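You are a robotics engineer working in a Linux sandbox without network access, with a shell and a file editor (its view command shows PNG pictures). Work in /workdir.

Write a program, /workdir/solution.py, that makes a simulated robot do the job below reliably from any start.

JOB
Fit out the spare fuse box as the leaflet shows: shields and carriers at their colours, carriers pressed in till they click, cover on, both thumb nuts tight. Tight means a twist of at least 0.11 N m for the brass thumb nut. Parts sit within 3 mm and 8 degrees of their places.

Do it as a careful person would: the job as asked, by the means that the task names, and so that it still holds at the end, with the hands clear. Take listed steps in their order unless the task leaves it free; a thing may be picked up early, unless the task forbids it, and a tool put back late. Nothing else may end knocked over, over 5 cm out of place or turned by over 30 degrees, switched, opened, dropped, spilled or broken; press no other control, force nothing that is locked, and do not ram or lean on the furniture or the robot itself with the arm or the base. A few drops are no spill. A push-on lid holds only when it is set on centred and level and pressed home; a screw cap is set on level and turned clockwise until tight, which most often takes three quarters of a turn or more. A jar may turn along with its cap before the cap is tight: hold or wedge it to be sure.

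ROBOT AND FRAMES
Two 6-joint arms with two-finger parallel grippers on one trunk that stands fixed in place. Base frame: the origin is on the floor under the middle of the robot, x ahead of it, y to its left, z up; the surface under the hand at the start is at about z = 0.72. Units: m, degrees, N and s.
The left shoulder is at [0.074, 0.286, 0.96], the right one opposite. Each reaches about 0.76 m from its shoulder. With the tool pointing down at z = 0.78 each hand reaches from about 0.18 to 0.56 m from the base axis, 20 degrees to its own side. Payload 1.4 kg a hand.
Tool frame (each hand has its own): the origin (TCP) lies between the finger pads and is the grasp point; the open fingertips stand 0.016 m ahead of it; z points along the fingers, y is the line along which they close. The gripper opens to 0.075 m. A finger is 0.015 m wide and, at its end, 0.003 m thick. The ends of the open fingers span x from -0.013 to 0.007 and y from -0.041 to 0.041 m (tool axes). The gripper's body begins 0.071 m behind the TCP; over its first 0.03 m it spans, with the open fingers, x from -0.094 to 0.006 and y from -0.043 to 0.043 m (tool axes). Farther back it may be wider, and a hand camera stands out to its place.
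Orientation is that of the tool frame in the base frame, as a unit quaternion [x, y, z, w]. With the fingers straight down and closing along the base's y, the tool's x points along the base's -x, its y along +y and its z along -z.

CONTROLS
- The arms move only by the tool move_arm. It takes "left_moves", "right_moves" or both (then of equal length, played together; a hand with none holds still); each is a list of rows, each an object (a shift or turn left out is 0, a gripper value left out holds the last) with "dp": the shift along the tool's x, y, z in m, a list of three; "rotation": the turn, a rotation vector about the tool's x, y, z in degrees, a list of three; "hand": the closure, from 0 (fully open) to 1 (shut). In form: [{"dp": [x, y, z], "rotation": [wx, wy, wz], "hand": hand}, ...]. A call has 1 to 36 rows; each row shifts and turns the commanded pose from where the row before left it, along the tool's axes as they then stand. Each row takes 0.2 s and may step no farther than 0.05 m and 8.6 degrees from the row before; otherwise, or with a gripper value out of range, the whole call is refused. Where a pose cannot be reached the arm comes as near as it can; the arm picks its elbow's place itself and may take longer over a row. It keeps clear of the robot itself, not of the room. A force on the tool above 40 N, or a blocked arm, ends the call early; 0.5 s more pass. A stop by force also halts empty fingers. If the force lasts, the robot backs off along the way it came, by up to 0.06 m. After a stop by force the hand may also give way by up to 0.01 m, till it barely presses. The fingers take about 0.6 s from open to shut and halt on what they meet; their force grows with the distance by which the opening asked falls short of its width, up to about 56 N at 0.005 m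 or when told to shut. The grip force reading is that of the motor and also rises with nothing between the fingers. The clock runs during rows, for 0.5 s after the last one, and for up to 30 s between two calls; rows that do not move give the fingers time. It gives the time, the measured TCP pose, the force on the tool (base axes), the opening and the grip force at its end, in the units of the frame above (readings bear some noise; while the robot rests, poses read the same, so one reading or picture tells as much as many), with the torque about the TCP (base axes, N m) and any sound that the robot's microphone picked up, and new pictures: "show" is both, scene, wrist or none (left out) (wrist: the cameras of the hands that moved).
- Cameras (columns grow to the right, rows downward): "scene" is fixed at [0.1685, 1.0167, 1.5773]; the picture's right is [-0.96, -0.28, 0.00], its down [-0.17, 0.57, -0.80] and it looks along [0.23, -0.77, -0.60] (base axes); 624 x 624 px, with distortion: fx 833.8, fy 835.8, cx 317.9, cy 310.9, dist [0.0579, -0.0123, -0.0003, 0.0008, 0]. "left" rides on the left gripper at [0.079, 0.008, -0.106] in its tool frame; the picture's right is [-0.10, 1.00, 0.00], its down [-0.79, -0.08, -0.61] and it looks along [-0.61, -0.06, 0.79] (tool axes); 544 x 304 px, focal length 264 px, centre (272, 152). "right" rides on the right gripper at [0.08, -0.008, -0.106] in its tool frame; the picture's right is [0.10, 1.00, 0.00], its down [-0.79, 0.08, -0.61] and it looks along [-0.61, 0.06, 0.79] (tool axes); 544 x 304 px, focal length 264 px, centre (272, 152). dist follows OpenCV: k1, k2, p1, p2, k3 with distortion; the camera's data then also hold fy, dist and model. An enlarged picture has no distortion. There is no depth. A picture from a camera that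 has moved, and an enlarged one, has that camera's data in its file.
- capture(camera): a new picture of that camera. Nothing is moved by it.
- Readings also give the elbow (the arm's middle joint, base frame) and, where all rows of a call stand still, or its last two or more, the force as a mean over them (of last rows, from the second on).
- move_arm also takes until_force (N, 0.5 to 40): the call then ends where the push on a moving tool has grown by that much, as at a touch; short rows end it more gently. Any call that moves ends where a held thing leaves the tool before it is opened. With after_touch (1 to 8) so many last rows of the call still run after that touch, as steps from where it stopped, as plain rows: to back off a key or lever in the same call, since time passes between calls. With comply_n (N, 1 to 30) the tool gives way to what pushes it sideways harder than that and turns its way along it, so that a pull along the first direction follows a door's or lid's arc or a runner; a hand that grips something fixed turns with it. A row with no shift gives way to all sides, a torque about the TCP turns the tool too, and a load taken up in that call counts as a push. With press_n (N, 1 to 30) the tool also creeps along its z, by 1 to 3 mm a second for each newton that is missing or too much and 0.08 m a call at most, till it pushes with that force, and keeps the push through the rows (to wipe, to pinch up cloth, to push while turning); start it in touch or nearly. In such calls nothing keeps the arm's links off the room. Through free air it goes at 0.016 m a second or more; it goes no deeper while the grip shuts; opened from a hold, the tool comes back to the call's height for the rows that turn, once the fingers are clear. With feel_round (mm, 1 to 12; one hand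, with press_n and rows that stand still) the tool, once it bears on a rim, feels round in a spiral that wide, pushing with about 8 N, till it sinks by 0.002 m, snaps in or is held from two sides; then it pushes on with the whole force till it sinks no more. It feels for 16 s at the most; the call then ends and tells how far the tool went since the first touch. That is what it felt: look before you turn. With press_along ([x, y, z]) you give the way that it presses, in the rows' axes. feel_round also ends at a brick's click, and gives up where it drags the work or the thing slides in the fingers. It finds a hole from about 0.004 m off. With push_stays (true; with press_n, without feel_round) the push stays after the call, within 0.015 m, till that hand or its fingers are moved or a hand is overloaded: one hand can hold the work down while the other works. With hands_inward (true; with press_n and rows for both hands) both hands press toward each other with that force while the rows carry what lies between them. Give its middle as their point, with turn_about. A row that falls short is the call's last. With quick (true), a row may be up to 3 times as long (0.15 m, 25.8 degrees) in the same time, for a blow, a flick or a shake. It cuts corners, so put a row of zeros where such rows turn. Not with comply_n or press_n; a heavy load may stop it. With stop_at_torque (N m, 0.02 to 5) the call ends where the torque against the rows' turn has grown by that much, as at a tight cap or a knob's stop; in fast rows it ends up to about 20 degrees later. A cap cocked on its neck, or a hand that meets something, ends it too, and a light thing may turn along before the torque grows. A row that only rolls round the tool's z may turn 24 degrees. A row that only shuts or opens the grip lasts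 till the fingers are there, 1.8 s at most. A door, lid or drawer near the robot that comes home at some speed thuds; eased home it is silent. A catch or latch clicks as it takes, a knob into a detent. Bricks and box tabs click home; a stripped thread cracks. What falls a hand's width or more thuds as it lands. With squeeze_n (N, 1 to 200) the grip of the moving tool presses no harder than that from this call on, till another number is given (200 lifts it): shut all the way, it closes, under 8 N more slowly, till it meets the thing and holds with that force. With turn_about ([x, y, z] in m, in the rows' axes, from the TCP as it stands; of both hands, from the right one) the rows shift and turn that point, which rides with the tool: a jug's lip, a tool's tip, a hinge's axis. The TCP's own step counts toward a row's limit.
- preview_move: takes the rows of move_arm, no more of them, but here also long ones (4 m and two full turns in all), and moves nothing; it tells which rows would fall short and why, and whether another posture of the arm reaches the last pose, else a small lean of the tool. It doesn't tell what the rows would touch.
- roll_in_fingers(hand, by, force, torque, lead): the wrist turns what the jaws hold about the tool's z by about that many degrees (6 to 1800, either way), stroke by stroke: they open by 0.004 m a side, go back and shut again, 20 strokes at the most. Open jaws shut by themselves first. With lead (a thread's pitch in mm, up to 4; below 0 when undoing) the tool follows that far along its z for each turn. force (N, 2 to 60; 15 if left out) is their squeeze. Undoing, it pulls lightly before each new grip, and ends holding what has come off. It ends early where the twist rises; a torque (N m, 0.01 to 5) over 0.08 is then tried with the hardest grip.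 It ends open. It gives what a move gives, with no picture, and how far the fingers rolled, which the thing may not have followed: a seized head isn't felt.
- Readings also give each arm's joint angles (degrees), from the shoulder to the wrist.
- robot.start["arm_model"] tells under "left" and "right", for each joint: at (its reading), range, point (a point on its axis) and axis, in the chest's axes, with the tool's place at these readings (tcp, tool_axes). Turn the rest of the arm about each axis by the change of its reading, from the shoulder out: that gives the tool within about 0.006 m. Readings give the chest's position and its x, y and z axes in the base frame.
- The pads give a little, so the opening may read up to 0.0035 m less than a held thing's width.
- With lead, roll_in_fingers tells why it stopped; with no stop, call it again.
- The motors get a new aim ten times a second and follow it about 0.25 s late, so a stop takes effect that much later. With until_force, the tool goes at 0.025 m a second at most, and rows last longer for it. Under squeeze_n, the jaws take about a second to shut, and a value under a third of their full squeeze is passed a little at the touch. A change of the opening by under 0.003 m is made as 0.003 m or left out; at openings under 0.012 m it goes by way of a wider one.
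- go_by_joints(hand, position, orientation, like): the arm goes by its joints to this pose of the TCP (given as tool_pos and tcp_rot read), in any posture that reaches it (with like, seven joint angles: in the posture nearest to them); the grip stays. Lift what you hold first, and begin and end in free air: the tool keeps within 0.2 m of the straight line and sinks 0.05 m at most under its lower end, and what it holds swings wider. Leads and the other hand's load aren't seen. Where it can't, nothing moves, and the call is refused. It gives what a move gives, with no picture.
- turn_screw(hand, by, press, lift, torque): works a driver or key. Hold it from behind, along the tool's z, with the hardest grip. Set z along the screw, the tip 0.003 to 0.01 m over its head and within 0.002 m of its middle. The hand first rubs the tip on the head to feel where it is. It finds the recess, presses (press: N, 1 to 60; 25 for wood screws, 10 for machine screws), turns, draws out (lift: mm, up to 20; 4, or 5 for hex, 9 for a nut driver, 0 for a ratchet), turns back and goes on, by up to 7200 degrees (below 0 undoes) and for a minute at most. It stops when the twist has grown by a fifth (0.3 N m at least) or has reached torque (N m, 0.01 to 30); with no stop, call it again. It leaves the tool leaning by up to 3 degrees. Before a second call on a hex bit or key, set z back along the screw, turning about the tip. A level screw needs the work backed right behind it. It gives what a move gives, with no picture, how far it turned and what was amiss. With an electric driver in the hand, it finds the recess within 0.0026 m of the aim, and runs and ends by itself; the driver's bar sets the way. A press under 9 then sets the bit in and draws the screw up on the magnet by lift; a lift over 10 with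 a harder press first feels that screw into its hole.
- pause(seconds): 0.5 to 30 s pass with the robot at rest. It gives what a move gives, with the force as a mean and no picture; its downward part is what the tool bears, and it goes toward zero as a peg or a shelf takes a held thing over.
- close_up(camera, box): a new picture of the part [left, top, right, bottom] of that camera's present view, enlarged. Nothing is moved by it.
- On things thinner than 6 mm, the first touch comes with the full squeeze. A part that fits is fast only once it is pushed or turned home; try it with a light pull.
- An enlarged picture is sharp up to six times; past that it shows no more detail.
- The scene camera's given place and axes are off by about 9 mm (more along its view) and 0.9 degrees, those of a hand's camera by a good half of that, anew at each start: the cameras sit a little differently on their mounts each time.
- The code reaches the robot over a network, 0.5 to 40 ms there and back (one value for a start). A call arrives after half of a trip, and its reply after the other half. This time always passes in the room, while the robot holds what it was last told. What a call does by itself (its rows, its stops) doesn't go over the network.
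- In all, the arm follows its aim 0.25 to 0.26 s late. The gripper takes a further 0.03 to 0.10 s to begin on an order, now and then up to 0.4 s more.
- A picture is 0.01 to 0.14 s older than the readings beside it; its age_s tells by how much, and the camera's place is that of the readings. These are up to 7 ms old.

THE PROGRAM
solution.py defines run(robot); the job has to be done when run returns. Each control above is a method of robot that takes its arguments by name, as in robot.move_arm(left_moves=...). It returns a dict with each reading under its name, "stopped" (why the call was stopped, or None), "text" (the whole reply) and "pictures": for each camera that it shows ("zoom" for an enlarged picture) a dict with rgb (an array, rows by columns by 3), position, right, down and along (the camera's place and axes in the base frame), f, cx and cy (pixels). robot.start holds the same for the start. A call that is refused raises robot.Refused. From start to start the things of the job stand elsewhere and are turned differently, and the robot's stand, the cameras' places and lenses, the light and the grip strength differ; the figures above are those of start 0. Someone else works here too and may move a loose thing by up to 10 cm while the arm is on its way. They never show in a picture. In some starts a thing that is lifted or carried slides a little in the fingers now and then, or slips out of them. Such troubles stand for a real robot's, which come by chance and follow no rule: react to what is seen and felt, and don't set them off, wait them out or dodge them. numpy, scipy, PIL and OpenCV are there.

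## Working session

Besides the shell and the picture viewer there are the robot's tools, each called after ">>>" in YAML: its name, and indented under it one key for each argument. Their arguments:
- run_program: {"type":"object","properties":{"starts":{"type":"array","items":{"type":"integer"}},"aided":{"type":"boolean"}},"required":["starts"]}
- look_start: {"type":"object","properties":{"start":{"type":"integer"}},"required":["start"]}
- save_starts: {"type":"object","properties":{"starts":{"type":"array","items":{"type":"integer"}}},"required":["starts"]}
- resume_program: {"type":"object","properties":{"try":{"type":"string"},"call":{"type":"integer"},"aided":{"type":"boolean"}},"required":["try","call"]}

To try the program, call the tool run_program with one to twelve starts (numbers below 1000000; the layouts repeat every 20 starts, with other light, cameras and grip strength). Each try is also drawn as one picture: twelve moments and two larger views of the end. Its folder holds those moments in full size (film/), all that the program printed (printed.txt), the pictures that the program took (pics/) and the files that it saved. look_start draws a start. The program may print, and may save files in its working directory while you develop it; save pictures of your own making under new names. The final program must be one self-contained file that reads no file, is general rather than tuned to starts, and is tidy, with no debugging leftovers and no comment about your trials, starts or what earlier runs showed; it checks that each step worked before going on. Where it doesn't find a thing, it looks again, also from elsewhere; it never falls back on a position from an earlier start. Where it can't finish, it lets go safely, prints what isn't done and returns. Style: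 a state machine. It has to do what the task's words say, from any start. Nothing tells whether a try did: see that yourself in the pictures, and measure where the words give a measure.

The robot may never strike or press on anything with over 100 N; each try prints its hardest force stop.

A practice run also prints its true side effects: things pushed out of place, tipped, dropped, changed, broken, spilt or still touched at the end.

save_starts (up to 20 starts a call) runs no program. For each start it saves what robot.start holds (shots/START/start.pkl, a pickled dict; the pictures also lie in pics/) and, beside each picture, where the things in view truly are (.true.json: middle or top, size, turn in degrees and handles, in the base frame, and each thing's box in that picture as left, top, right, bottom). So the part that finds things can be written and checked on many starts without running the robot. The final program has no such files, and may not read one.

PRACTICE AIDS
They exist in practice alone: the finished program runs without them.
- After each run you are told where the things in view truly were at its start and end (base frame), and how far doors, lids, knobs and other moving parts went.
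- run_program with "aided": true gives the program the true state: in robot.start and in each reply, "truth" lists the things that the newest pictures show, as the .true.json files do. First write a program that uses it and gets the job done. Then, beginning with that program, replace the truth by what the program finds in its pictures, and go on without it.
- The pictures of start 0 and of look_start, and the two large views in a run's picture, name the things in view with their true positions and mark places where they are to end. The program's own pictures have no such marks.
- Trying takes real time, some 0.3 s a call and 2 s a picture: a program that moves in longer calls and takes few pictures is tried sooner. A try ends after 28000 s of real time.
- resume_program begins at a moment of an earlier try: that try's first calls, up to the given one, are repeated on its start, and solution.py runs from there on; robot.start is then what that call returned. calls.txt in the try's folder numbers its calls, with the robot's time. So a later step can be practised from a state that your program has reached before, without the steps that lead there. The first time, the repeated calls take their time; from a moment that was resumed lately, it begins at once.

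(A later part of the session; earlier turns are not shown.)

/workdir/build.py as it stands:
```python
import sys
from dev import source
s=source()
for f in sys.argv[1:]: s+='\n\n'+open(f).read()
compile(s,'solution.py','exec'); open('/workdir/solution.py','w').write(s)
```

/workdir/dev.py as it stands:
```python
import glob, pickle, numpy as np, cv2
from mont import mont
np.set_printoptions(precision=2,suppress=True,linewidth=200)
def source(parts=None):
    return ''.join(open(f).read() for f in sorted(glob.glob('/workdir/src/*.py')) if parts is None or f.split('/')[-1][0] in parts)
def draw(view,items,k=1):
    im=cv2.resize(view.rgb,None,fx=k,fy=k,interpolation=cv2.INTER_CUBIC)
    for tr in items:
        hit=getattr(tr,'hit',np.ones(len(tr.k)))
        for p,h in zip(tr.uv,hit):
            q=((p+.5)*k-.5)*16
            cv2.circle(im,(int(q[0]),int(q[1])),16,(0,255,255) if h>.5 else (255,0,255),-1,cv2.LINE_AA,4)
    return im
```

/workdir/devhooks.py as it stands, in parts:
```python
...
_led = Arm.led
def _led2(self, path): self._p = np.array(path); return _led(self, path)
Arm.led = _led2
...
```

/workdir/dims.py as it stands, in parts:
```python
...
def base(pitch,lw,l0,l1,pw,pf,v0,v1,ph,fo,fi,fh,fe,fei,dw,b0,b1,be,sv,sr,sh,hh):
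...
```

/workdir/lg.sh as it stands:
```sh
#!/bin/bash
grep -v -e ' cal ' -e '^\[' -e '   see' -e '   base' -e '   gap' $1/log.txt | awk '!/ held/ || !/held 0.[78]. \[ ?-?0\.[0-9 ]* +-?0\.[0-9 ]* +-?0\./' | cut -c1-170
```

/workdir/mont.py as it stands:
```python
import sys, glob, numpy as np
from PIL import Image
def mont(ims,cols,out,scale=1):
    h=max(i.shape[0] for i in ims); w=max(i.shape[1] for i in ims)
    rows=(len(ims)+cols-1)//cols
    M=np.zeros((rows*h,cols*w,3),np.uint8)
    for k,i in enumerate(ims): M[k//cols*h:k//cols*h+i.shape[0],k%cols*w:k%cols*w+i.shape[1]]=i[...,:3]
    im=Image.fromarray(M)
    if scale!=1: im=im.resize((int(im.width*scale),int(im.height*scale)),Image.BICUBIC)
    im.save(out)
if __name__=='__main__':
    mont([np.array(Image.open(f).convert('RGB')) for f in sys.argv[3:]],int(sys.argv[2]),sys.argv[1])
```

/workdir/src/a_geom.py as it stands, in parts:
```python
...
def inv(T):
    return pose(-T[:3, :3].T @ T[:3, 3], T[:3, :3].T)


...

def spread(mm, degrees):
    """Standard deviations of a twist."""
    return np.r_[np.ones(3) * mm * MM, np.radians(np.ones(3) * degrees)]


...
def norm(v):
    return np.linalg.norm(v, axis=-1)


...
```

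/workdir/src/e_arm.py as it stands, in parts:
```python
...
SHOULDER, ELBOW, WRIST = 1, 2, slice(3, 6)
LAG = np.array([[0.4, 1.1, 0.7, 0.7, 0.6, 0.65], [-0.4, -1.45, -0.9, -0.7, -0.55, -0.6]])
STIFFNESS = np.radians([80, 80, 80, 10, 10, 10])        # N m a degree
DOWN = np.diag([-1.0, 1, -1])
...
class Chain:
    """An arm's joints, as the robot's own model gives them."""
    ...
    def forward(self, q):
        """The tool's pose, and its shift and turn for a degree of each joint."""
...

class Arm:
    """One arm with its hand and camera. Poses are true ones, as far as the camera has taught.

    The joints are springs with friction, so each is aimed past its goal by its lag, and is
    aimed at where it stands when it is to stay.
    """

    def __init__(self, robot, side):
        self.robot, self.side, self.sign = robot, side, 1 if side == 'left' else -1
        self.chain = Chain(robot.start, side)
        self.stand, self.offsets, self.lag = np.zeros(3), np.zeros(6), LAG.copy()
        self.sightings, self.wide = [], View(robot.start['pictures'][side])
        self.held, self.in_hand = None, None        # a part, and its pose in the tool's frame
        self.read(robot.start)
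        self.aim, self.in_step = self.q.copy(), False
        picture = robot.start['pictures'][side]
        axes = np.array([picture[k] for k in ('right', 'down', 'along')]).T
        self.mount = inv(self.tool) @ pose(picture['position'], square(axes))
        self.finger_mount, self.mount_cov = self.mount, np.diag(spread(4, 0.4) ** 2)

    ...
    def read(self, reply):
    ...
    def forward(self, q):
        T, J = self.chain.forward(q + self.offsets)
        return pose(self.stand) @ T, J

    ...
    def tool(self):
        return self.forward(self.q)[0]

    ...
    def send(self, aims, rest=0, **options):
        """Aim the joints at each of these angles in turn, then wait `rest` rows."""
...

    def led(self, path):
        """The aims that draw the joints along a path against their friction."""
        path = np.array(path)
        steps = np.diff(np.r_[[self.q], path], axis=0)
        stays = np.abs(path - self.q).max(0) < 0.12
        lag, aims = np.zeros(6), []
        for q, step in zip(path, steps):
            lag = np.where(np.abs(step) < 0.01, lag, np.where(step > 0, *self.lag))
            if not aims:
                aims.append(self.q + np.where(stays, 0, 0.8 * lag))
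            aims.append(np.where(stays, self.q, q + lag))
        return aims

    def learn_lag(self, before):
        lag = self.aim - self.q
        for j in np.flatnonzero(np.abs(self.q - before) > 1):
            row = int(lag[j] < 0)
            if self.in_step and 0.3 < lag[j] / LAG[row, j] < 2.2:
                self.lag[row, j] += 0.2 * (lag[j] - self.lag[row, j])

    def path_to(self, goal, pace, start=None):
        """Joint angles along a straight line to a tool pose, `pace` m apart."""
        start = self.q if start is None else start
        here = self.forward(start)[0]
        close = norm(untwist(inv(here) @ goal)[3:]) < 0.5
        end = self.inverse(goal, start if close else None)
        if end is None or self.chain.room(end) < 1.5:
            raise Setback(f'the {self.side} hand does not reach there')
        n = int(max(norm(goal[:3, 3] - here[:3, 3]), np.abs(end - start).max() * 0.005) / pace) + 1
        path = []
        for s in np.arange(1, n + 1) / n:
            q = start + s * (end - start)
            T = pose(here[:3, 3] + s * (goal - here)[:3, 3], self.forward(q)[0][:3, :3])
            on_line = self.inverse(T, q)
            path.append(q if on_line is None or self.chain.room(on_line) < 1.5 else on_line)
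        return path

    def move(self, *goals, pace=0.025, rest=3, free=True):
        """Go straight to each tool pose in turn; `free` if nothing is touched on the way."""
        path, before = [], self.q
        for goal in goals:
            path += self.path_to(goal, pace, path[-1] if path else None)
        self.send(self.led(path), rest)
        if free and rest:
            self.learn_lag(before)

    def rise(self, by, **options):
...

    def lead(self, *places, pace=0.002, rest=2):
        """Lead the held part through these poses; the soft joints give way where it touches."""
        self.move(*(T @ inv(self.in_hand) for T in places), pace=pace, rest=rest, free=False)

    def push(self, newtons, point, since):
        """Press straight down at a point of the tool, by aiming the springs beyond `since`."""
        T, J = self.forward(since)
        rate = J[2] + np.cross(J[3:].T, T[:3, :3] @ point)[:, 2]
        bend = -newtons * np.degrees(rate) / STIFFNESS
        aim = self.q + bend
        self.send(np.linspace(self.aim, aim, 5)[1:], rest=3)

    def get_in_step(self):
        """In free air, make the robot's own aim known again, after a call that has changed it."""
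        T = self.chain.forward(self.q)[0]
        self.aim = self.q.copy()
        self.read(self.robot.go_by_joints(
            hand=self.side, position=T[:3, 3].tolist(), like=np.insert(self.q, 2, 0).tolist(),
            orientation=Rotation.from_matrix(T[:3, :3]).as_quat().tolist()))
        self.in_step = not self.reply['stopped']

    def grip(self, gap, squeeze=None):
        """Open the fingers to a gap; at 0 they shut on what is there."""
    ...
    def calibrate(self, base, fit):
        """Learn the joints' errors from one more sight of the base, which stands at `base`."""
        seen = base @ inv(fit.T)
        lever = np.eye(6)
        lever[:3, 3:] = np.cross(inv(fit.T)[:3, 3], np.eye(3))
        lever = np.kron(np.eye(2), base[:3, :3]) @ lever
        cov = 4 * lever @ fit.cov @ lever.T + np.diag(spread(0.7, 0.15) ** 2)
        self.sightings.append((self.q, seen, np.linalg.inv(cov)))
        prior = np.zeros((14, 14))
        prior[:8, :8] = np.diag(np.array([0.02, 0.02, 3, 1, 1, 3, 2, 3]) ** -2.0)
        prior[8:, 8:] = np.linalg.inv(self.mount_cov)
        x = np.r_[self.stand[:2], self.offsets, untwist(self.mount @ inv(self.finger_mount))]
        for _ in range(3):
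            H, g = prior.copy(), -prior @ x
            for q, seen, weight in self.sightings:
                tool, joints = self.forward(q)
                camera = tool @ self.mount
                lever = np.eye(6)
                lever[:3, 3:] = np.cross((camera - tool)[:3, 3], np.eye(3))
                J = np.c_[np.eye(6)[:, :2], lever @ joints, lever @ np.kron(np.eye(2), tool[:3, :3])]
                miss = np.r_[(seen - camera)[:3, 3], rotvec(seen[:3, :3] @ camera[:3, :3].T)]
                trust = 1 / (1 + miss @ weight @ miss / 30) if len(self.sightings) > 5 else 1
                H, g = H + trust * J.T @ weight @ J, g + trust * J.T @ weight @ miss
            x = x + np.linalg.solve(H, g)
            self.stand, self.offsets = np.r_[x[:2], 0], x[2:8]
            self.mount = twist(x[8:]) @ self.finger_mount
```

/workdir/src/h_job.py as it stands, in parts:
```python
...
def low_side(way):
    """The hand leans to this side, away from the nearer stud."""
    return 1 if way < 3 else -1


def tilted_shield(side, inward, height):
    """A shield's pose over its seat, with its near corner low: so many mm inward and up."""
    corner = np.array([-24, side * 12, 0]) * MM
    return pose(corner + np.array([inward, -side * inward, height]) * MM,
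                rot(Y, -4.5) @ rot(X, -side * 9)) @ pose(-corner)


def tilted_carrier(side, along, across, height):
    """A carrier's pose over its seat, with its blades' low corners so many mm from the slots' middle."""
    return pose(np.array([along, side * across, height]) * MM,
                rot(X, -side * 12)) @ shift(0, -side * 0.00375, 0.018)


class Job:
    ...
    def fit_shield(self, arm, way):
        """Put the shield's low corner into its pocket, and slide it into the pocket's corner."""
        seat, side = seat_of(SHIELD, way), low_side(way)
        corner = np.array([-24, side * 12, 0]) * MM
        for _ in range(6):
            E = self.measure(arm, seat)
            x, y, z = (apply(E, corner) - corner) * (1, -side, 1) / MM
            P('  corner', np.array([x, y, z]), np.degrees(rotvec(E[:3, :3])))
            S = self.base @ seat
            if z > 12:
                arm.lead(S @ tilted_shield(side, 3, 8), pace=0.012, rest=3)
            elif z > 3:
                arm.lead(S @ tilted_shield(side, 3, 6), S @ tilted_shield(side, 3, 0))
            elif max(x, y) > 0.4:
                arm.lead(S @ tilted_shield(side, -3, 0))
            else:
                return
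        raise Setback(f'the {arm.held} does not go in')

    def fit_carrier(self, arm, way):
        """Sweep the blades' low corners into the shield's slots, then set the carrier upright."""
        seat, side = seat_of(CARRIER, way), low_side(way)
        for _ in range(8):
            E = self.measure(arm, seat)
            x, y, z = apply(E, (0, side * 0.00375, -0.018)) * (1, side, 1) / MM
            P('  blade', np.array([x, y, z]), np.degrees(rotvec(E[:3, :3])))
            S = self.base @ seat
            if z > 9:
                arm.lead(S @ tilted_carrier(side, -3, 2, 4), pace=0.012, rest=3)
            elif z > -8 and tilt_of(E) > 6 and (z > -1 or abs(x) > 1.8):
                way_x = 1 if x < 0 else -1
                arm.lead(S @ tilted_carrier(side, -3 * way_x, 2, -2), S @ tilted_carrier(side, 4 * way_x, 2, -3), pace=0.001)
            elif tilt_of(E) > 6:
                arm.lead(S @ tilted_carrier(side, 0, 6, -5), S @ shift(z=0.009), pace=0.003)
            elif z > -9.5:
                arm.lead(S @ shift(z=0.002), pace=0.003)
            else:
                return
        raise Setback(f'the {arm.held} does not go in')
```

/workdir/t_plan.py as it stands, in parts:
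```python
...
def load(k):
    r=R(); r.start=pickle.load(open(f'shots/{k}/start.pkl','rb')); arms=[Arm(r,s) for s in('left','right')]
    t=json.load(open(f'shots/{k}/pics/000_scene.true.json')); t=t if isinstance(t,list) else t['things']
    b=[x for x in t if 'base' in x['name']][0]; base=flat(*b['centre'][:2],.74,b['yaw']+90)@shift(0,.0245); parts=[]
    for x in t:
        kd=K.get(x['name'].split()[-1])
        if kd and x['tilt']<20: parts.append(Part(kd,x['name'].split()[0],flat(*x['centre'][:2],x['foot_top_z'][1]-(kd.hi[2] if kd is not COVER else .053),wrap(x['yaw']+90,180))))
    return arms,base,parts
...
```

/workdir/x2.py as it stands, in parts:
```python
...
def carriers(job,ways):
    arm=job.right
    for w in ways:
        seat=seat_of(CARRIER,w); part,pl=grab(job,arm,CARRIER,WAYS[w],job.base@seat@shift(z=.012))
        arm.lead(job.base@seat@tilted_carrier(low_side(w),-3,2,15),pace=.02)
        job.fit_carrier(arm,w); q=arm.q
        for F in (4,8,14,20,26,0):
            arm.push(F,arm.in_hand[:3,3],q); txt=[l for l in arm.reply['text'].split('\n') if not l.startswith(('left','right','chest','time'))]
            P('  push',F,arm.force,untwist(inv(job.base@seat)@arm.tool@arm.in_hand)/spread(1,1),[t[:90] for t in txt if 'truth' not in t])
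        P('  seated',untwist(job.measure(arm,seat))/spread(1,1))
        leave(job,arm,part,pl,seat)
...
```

```bash
cd /workdir && cat > t_lag.py <<'E'
from dev import *
exec(source('abcde'))
for d in sorted(glob.glob('runs/017*')):
    st=pickle.load(open(f"shots/{d.split('start')[1]}/start.pkl",'rb'))
    for side in('left','right'):
        ch=Chain(st,side); A=[];b=[];js=[];ts=[]
        for n,m in enumerate(pickle.load(open(d+'/mov.pkl','rb'))):
            if m['k'].get('rest',3)==0 or m['side']!=side: continue
            p=np.r_[[m['q0']],m['path']]; mono=np.abs(np.diff(p,axis=0).sum(0))>.95*np.abs(np.diff(p,axis=0)).sum(0)
            T,J=ch.forward(m['aim']); Lv=np.eye(6); Lv[:3,3:]=np.cross(T[:3,3]-(.4,0,.85),np.eye(3)); S=np.linalg.solve(J,Lv)*spread(1,1)
            mv=m['q']-m['q0']
            for j in range(6):
                if mono[j] and abs(mv[j])>.3:
                    e=np.eye(6)[j]; A.append(np.r_[e*np.sign(mv[j]),(e*np.sign(mv[j])*(-J[2,j]*1000-(0,7,4.5,0,0,0)[j]))[1:3],S[j],(e*J[2,j]*1000)[1:4]]); b.append(m['aim'][j]-m['q'][j]); js.append(j)
        A=np.array(A);b=np.array(b);js=np.array(js)
        for cols in(list(range(14)),list(range(8))+[14,15,16],list(range(17))):
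            c=np.linalg.lstsq(A[:,cols],b,rcond=None)[0]; r=b-A[:,cols]@c
            print(d[-2:],side[0],'sd',np.array([r[js==j].std() for j in range(6)]),c if len(cols)!=11 else '')
E
python3 t_lag.py
```

```text
t1 l sd [0.13 0.2  0.38 0.36 0.16 0.19] [ 0.37  1.31  0.99  0.67  0.56  0.62  0.16  0.08  1.14 -0.86  0.23 -0.13 -0.47 -0.02]
t1 l sd [0.13 0.21 0.37 0.37 0.16 0.19] 
t1 l sd [0.13 0.19 0.38 0.32 0.14 0.19] [ 0.37  1.3   0.99  0.64  0.56  0.63  0.16  0.07  0.93 -0.75 -1.08 -0.05 -0.28 -0.02  0.03 -0.03  0.24]
t1 r sd [0.12 0.27 0.5  0.43 0.18 0.15] [ 0.26  1.34  0.88  0.7   0.53  0.59  0.16  0.08 -0.89  1.07  0.35 -0.05 -0.23  0.23]
t1 r sd [0.12 0.27 0.51 0.43 0.15 0.15] 
t1 r sd [0.12 0.27 0.5  0.42 0.15 0.15] [ 0.26  1.35  0.88  0.7   0.53  0.59  0.18  0.09 -1.2   1.01 -1.56 -0.09 -0.01  0.23  0.04  0.01 -0.12]
16 l sd [0.12 0.22 0.25 0.23 0.21 0.18] [ 0.41  1.36  0.91  0.71  0.62  0.5   0.12  0.03  1.44  0.05  0.84  0.03 -0.19 -0.17]
16 l sd [0.15 0.25 0.37 0.29 0.2  0.18] 
16 l sd [0.12 0.21 0.25 0.22 0.2  0.17] [ 0.41  1.36  0.9   0.71  0.64  0.5   0.13  0.03  0.85  0.11 -0.36  0.05 -0.   -0.17  0.03  0.02  0.05]
16 r sd [0.17 0.25 0.46 0.41 0.16 0.16] [ 0.29  1.27  0.89  0.67  0.63  0.53  0.12  0.16 -0.11 -1.34 -0.12 -0.02 -0.12  0.13]
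16 r sd [0.19 0.34 0.7  0.51 0.17 0.19] 
16 r sd [0.18 0.24 0.42 0.37 0.16 0.17] [ 0.29  1.29  0.9   0.75  0.65  0.53  0.14  0.14 -1.2  -1.6  -2.08 -0.09  0.13 -0.01  0.    0.14 -0.24]
t7 l sd [0.14 0.29 0.41 0.34 0.17 0.17] [ 0.27  1.36  0.87  0.68  0.54  0.62  0.11  0.13  2.11  1.46  1.12  0.01 -0.36 -0.09]
t7 l sd [0.17 0.38 0.69 0.43 0.17 0.18] 
t7 l sd [0.15 0.26 0.32 0.34 0.16 0.18] [ 0.28  1.36  0.86  0.68  0.54  0.62  0.12  0.13  2.68  1.68 -0.33 -0.   -0.2  -0.12  0.07 -0.12  0.02]
t7 r sd [0.17 0.23 0.37 0.3  0.18 0.19] [ 0.38  1.27  0.95  0.82  0.6   0.66  0.13  0.02  2.96  0.41  1.57 -0.08 -0.16 -0.06]
t7 r sd [0.18 0.3  0.59 0.46 0.18 0.16] 
t7 r sd [0.18 0.22 0.36 0.29 0.17 0.21] [ 0.38  1.28  0.94  0.81  0.61  0.66  0.13  0.01  3.08  0.41  0.6  -0.1  -0.02 -0.05  0.04 -0.03  0.12]
```

```bash
cd /workdir && cat > t_lag2.py <<'E'
from dev import *
exec(source('abcde'))
data=[]
for d in sorted(glob.glob('runs/017*')):
    st=pickle.load(open(f"shots/{d.split('start')[1]}/start.pkl",'rb'))
    for side in('left','right'):
        ch=Chain(st,side); seq=[]
        for m in pickle.load(open(d+'/mov.pkl','rb')):
            if m['k'].get('rest',3)==0 or m['side']!=side: continue
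            p=np.r_[[m['q0']],m['path']]; st_=np.diff(p,axis=0)
            # travel since the last reversal
            run=np.zeros(6)
            for j in range(6):
                for s in st_[::-1,j]:
                    if run[j]*s<0: break
                    run[j]+=s
            T,J=ch.forward(m['aim']); Lv=np.eye(6); Lv[:3,3:]=np.cross(T[:3,3]-(.4,0,.85),np.eye(3)); S=np.linalg.solve(J,Lv)*spread(1,1)
            seq.append(dict(run=run,lag=m['aim']-m['q'],J=J,S=S,q=m['q'],mv=m['q']-m['q0'],small=np.abs(p[-1]-p[0]).max()<9,lead=m['aim']-p[-1]))
        data.append(seq)
def sim(qb,sw=2.5,rw=.3,sb=.15,sh=.08,R=np.array([.12,.18,.22,.2,.15,.16]),qw=0):
    errs=[];js=[]
    for seq in data:
        x=np.zeros(18); Pm=np.diag(np.r_[np.ones(6)*sh,np.ones(6)*sb,[sw]*3,[rw]*3]**2); last=seq[0]['q']
        for m in seq:
            dq=min(np.abs(m['q']-last).max()/30,1); last=m['q']
            Pm[6:12,6:12]+=np.diag((qb*np.array([.5,1,1.5,1.5,.5,.5]))**2*(dq+.02)); Pm[12:15,12:15]+=np.eye(3)*qw**2*(dq+.02)
            h0=np.array([.33,1.32,.92,.7,.58,.58])+np.array([0,.14,.08,0,0,0])*(-m['J'][2]*1000-(0,7,4.5,0,0,0))
            sg=np.sign(m['run']); H=np.c_[np.diag(sg),np.eye(6),m['S']]; r=m['lag']-sg*h0-H@x; k=np.abs(m['run'])>.3
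            if m['small']: errs.append(m['J'][:3]@(r*k)*1000); js.append(np.where(k,r,np.nan))
            H=H[k]; Sg=H@Pm@H.T+np.diag(R[k]**2); K=Pm@H.T@np.linalg.inv(Sg); x=x+K@r[k]; Pm=Pm-K@H@Pm
    e=np.array(errs); return np.nanstd(js,0),e.std(0),np.percentile(norm(e),[50,90,99])
print('none',sim(0,0,0,1e-3,1e-3))
for qb in(0,.05,.1,.2,.4): print(qb,sim(qb),'\n   noW',sim(qb,0,0,.4))
for qw in(.5,1,2): print('qw',qw,sim(.1,qw=qw))
E
python3 t_lag2.py
```

```text
none (array([0.21, 0.33, 0.67, 0.52, 0.18, 0.22]), array([1.63, 1.37, 1.75]), array([2.9 , 4.92, 8.73]))
0 (array([0.14, 0.24, 0.41, 0.34, 0.16, 0.18]), array([1.09, 0.9 , 1.3 ]), array([1.49, 2.99, 4.3 ])) 
   noW (array([0.16, 0.28, 0.53, 0.4 , 0.17, 0.19]), array([1.31, 1.01, 1.47]), array([1.69, 3.52, 6.19]))
0.05 (array([0.13, 0.22, 0.36, 0.31, 0.16, 0.16]), array([1.04, 0.8 , 1.13]), array([1.34, 2.53, 4.39])) 
   noW (array([0.14, 0.25, 0.41, 0.33, 0.16, 0.17]), array([1.18, 0.85, 1.2 ]), array([1.48, 2.91, 4.68]))
0.1 (array([0.12, 0.22, 0.35, 0.31, 0.16, 0.16]), array([1.09, 0.78, 1.15]), array([1.37, 2.68, 4.6 ])) 
   noW (array([0.13, 0.23, 0.37, 0.32, 0.16, 0.16]), array([1.15, 0.8 , 1.18]), array([1.43, 2.72, 4.83]))
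0.2 (array([0.12, 0.23, 0.35, 0.32, 0.17, 0.16]), array([1.18, 0.8 , 1.22]), array([1.43, 2.77, 5.36])) 
   noW (array([0.13, 0.23, 0.35, 0.32, 0.17, 0.16]), array([1.2 , 0.8 , 1.24]), array([1.45, 2.75, 4.99]))
0.4 (array([0.13, 0.24, 0.36, 0.34, 0.18, 0.16]), array([1.3 , 0.85, 1.33]), array([1.54, 3.01, 5.84])) 
   noW (array([0.13, 0.24, 0.36, 0.34, 0.18, 0.16]), array([1.31, 0.85, 1.35]), array([1.54, 3.03, 5.89]))
qw 0.5 (array([0.12, 0.23, 0.35, 0.32, 0.16, 0.15]), array([1.13, 0.79, 1.18]), array([1.39, 2.61, 4.9 ]))
qw 1 (array([0.13, 0.24, 0.36, 0.32, 0.16, 0.16]), array([1.16, 0.8 , 1.2 ]), array([1.37, 2.64, 4.73]))
qw 2 (array([0.14, 0.25, 0.38, 0.33, 0.16, 0.16]), array([1.2 , 0.84, 1.22]), array([1.43, 2.8 , 4.59]))
```

```bash
cd /workdir && python3 - <<'E'
s=open('src/e_arm.py').read()
s=s.replace('''LAG = np.array([[0.4, 1.1, 0.7, 0.7, 0.6, 0.65], [-0.4, -1.45, -0.9, -0.7, -0.55, -0.6]])
''','')
s=s.replace('''class Arm:
''','''class Lag:
    """How many degrees the joints come to rest short of their aims, learnt by a Kalman filter.

    It learns each joint's friction and sag, and by what twist the robot's aim differs from ours.
    """

    FRICTION = np.array([0.33, 0.34, 0.56, 0.7, 0.58, 0.58])
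    LOAD = np.array([0, 140, 80, 0, 0, 0])
    NOISE = np.array([0.12, 0.2, 0.28, 0.25, 0.15, 0.16])
    DRIFT = np.array([0.04, 0.08, 0.12, 0.12, 0.04, 0.04])

    def __init__(self, chain):
        self.chain, self.x = chain, np.zeros(18)
        self.cov = np.diag(np.r_[[0.08] * 6, [0.15] * 6, [0] * 6] ** 2)

    def forget_aim(self):
        self.x[12:], self.cov[12:], self.cov[:, 12:] = 0, 0, 0
        self.cov[12:, 12:] = np.diag(spread(2.5, 0.3) ** 2)

    def model(self, q, way):
        T, J = self.chain.forward(q)
        H = np.c_[np.diag(way), np.eye(6), np.linalg.solve(J, lever(T[:3, 3] - (0.4, 0, 0.85)))]
        return way * (self.FRICTION - self.LOAD * J[2]) + H @ self.x, H

    def learn(self, path, aim, q):
        """Take in where the joints came to rest at the end of a path through free air."""
        way = np.sign(path[-1] - path[-2])
        run = (way * (path[-1] - path)).max(0)
        steady = np.cumprod(way * np.diff(path, axis=0)[::-1] >= 0, axis=0)
        run = (way * steady * np.diff(path, axis=0)[::-1]).sum(0)
        lag, H = self.model(q, way)
        miss = aim - q - lag
        self.cov[6:12, 6:12] += np.diag(self.DRIFT ** 2) * (min(np.ptp(path, axis=0).max() / 30, 1) + 0.02)
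        k = run > 0.3
        doubt = H[k] @ self.cov @ H[k].T + np.diag(self.NOISE[k] ** 2)
        if k.any() and miss[k] @ np.linalg.solve(doubt, miss[k]) < 60:
            gain = self.cov @ H[k].T @ np.linalg.inv(doubt)
            self.x, self.cov = self.x + gain @ miss[k], self.cov - gain @ H[k] @ self.cov


class Arm:
''')
s=s.replace("        run = (way * (path[-1] - path)).max(0)\n","")
s=s.replace("np.zeros(3), np.zeros(6), LAG.copy()","np.zeros(3), np.zeros(6), Lag(self.chain)")
a=s.index("    def led(self, path):"); b=s.index("    def path_to(")
s=s[:a]+'''    def led(self, path):
        """The aims that draw the joints along a path against their friction."""
        stays = np.abs(path - self.q).max(0) < 0.1
        way, aims = np.zeros(6), []
        for q, step in zip(path[1:], np.diff(path, axis=0)):
            way = np.where(stays | (np.abs(step) < 0.01), way, np.sign(step))
            if not aims:
                aims.append(self.q + self.lag.model(self.q, 0.8 * way)[0])
            aims.append(np.where(stays, self.q, q) + self.lag.model(q, way)[0])
        return aims

'''+s[b:]
s=s.replace('''    def path_to(self, goal, pace, start=None):
        """Joint angles along a straight line to a tool pose, `pace` m apart."""
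        start = self.q if start is None else start
''','''    def path_to(self, goal, pace, start):
        """Joint angles along a straight line to a tool pose, `pace` m apart."""
''')
s=s.replace('''        path, before = [], self.q
        for goal in goals:
            path += self.path_to(goal, pace, path[-1] if path else None)
        self.send(self.led(path), rest)
        if free and rest:
            self.learn_lag(before)
''','''        path = [self.q]
        for goal in goals:
            path += self.path_to(goal, pace, path[-1])
        path = np.array(path)
        self.send(self.led(path), rest)
        if free and rest:
            self.lag.learn(path, self.aim, self.q)
''')
s=s.replace('''        self.in_step = not self.reply['stopped']
''','''        self.in_step = not self.reply['stopped']
        self.lag.forget_aim()
''')
s=s.replace('''    def lead(self, *places, pace=0.002, rest=2):''','''    def hover(self, place):
        """Bring the held part to a pose in free air."""
        self.move(place @ inv(self.in_hand), pace=0.012)

    def lead(self, *places, pace=0.002, rest=2):''')
s=s.replace("        aim = self.q + bend\n","        aim = self.q + bend + self.lag.model(since, np.zeros(6))[0]\n")
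s=s.replace('''        lever = np.eye(6)
        lever[:3, 3:] = np.cross(inv(fit.T)[:3, 3], np.eye(3))
        lever = np.kron(np.eye(2), base[:3, :3]) @ lever
        cov = 4 * lever @ fit.cov @ lever.T + np.diag(spread(0.7, 0.15) ** 2)
''','''        carry = np.kron(np.eye(2), base[:3, :3]) @ lever(inv(fit.T)[:3, 3])
        cov = 4 * carry @ fit.cov @ carry.T + np.diag(spread(0.7, 0.15) ** 2)
''')
s=s.replace('''                lever = np.eye(6)
                lever[:3, 3:] = np.cross((camera - tool)[:3, 3], np.eye(3))
                J = np.c_[np.eye(6)[:, :2], lever @ joints, lever @ np.kron(np.eye(2), tool[:3, :3])]
''','''                carry = lever((camera - tool)[:3, 3])
                J = np.c_[np.eye(6)[:, :2], carry @ joints, carry @ np.kron(np.eye(2), tool[:3, :3])]
''')
open('src/e_arm.py','w').write(s)
s=open('src/a_geom.py').read()
s=s.replace('''def spread(''','''def lever(offset):
    """Turns a twist about one point into the twist of a point so far from it."""
    L = np.eye(6)
    L[:3, 3:] = np.cross(offset, np.eye(3))
    return L


def spread(''')
open('src/a_geom.py','w').write(s)
s=open('src/h_job.py').read()
s=s.replace("arm.lead(S @ tilted_shield(side, 3, 8), pace=0.012, rest=3)","arm.hover(S @ tilted_shield(side, 3, 9))")
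s=s.replace("arm.lead(S @ tilted_carrier(side, -3, 2, 4), pace=0.012, rest=3)","arm.hover(S @ tilted_carrier(side, -3, 2, 5))")
s=s.replace("""            if z > 12:
""","""            if z > 13:
""").replace("""                arm.lead(S @ tilted_shield(side, 3, 6), S @ tilted_shield(side, 3, 0))""","""                arm.lead(*[S @ tilted_shield(side, 3, h) for h in (6, -1) if h < z])""").replace("tilted_shield(side, -3, 0)","tilted_shield(side, -3, -0.5)").replace("for _ in range(6):\n            E = self.measure","for _ in range(9):\n            E = self.measure")
open('src/h_job.py','w').write(s)
s=open('devhooks.py').read().replace("self._p = np.array(path)","self._p = np.array(path)[1:]"); open('devhooks.py','w').write(s)
s=open('x2.py').read().replace("arm.lead(job.base@seat@tilted_carrier(low_side(w),-3,2,15),pace=.02)","arm.hover(job.base@seat@tilted_carrier(low_side(w),-3,2,15))"); open('x2.py','w').write(s)
E
python3 build.py devhooks.py x2.py
```

```text
(no output)
```

>>> run_program:
  starts: [16]
  aided: true

```text
start 16: the program crashed; ended at 92 s after 46 calls; force stops 0; side effects: none; picture: runs/018_start16/film.png
truly, at the start (base frame, m): six-way fuse base middle [0.469, 0.002, 0.755], turned -91.0 degrees; green fuse shield middle [0.482, 0.323, 0.73], turned -93.0 degrees; red fuse shield middle [0.399, 0.397, 0.73], turned -93.0 degrees; yellow fuse shield middle [0.478, 0.253, 0.73], turned -93.0 degrees; blue fuse shield middle [0.392, 0.258, 0.73], turned -93.0 degrees; white fuse shield middle [0.485, 0.393, 0.73], turned -93.0 degrees; white fuse shield middle [0.396, 0.327, 0.73], turned -93.0 degrees; fuse cover middle [0.575, 0.319, 0.75], turned -93.0 degrees; green fuse carrier middle [0.396,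 -0.355, 0.745], turned -90.0 degrees; red fuse carrier middle [0.482, -0.215, 0.745], turned -90.0 degrees; yellow fuse carrier middle [0.396, -0.215, 0.745], turned -90.0 degrees; blue fuse carrier middle [0.482, -0.285, 0.745], turned -90.0 degrees; white fuse carrier middle [0.396, -0.285, 0.745], turned -90.0 degrees; white fuse carrier middle [0.482, -0.355, 0.745], turned -90.0 degrees; brass thumb nut middle [0.568, -0.245, 0.73], turned -90.0 degrees; brass thumb nut middle [0.568, -0.325, 0.73], turned -90.0 degrees
truly, at the end (base frame, m): six-way fuse base middle [0.469, 0.002, 0.755], turned -91.0 degrees; green fuse shield middle [0.482, 0.323, 0.73], turned -93.0 degrees; red fuse shield middle [0.399, 0.397, 0.73], turned -93.0 degrees; yellow fuse shield middle [0.478, 0.253, 0.73], turned -93.0 degrees; blue fuse shield middle [0.392, 0.258, 0.73], turned -93.0 degrees; white fuse shield middle [0.485, 0.393, 0.73], turned -93.0 degrees; white fuse shield middle [0.426, 0.329, 0.73], turned -92.0 degrees; fuse cover middle [0.575, 0.319, 0.75], turned -93.0 degrees; green fuse carrier middle [0.396, -0.355, 0.745], turned -90.0 degrees; red fuse carrier middle [0.482, -0.215, 0.745], turned -90.0 degrees; yellow fuse carrier middle [0.396, -0.215, 0.745], turned -90.0 degrees; blue fuse carrier middle [0.482, -0.285, 0.745], turned -90.0 degrees; white fuse carrier middle [0.396, -0.285, 0.745], turned -90.0 degrees; white fuse carrier middle [0.482, -0.355, 0.745], turned -90.0 degrees; brass thumb nut middle [0.568, -0.245, 0.73], turned -90.0 degrees; brass thumb nut middle [0.568, -0.325, 0.73], turned -90.0 degrees
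Traceback (most recent call last):
  File "solution.py", line 1458, in run
    job=setup(robot); shields(job,(0,1,2,3)); carriers(job,(0,1,2,3))
                      ~~~~~~~^^^^^^^^^^^^^^^
  File "solution.py", line 1442, in shields
    seat=seat_of(SHIELD,w); part,pl=grab(job,arm,SHIELD,WAYS[w],job.base@seat@tilted_shield(low_side(w),0,1))
                                    ~~~~^^^^^^^^^^^^^^^^^^^^^^^^^^^^^^^^^^^^^^^^^^^^^^^^^^^^^^^^^^^^^^^^^^^^^
  File "solution.py", line 1433, in grab
    job.take(arm,part,pl.grip); arm.in_hand=arm.in_hand@inv(pl.spin)
    ~~~~~~~~^^^^^^^^^^^^^^^^^^
  File "solution.py", line 1326, in take
    raise Setback(f'the {part} is not where it was')
<run_path>.Setback: the white shield is not where it was
```

```bash
cd /workdir && ./lg.sh runs/018_start16 | head -110
```

```text
== white shield 0.5043682481512692 0 10
```

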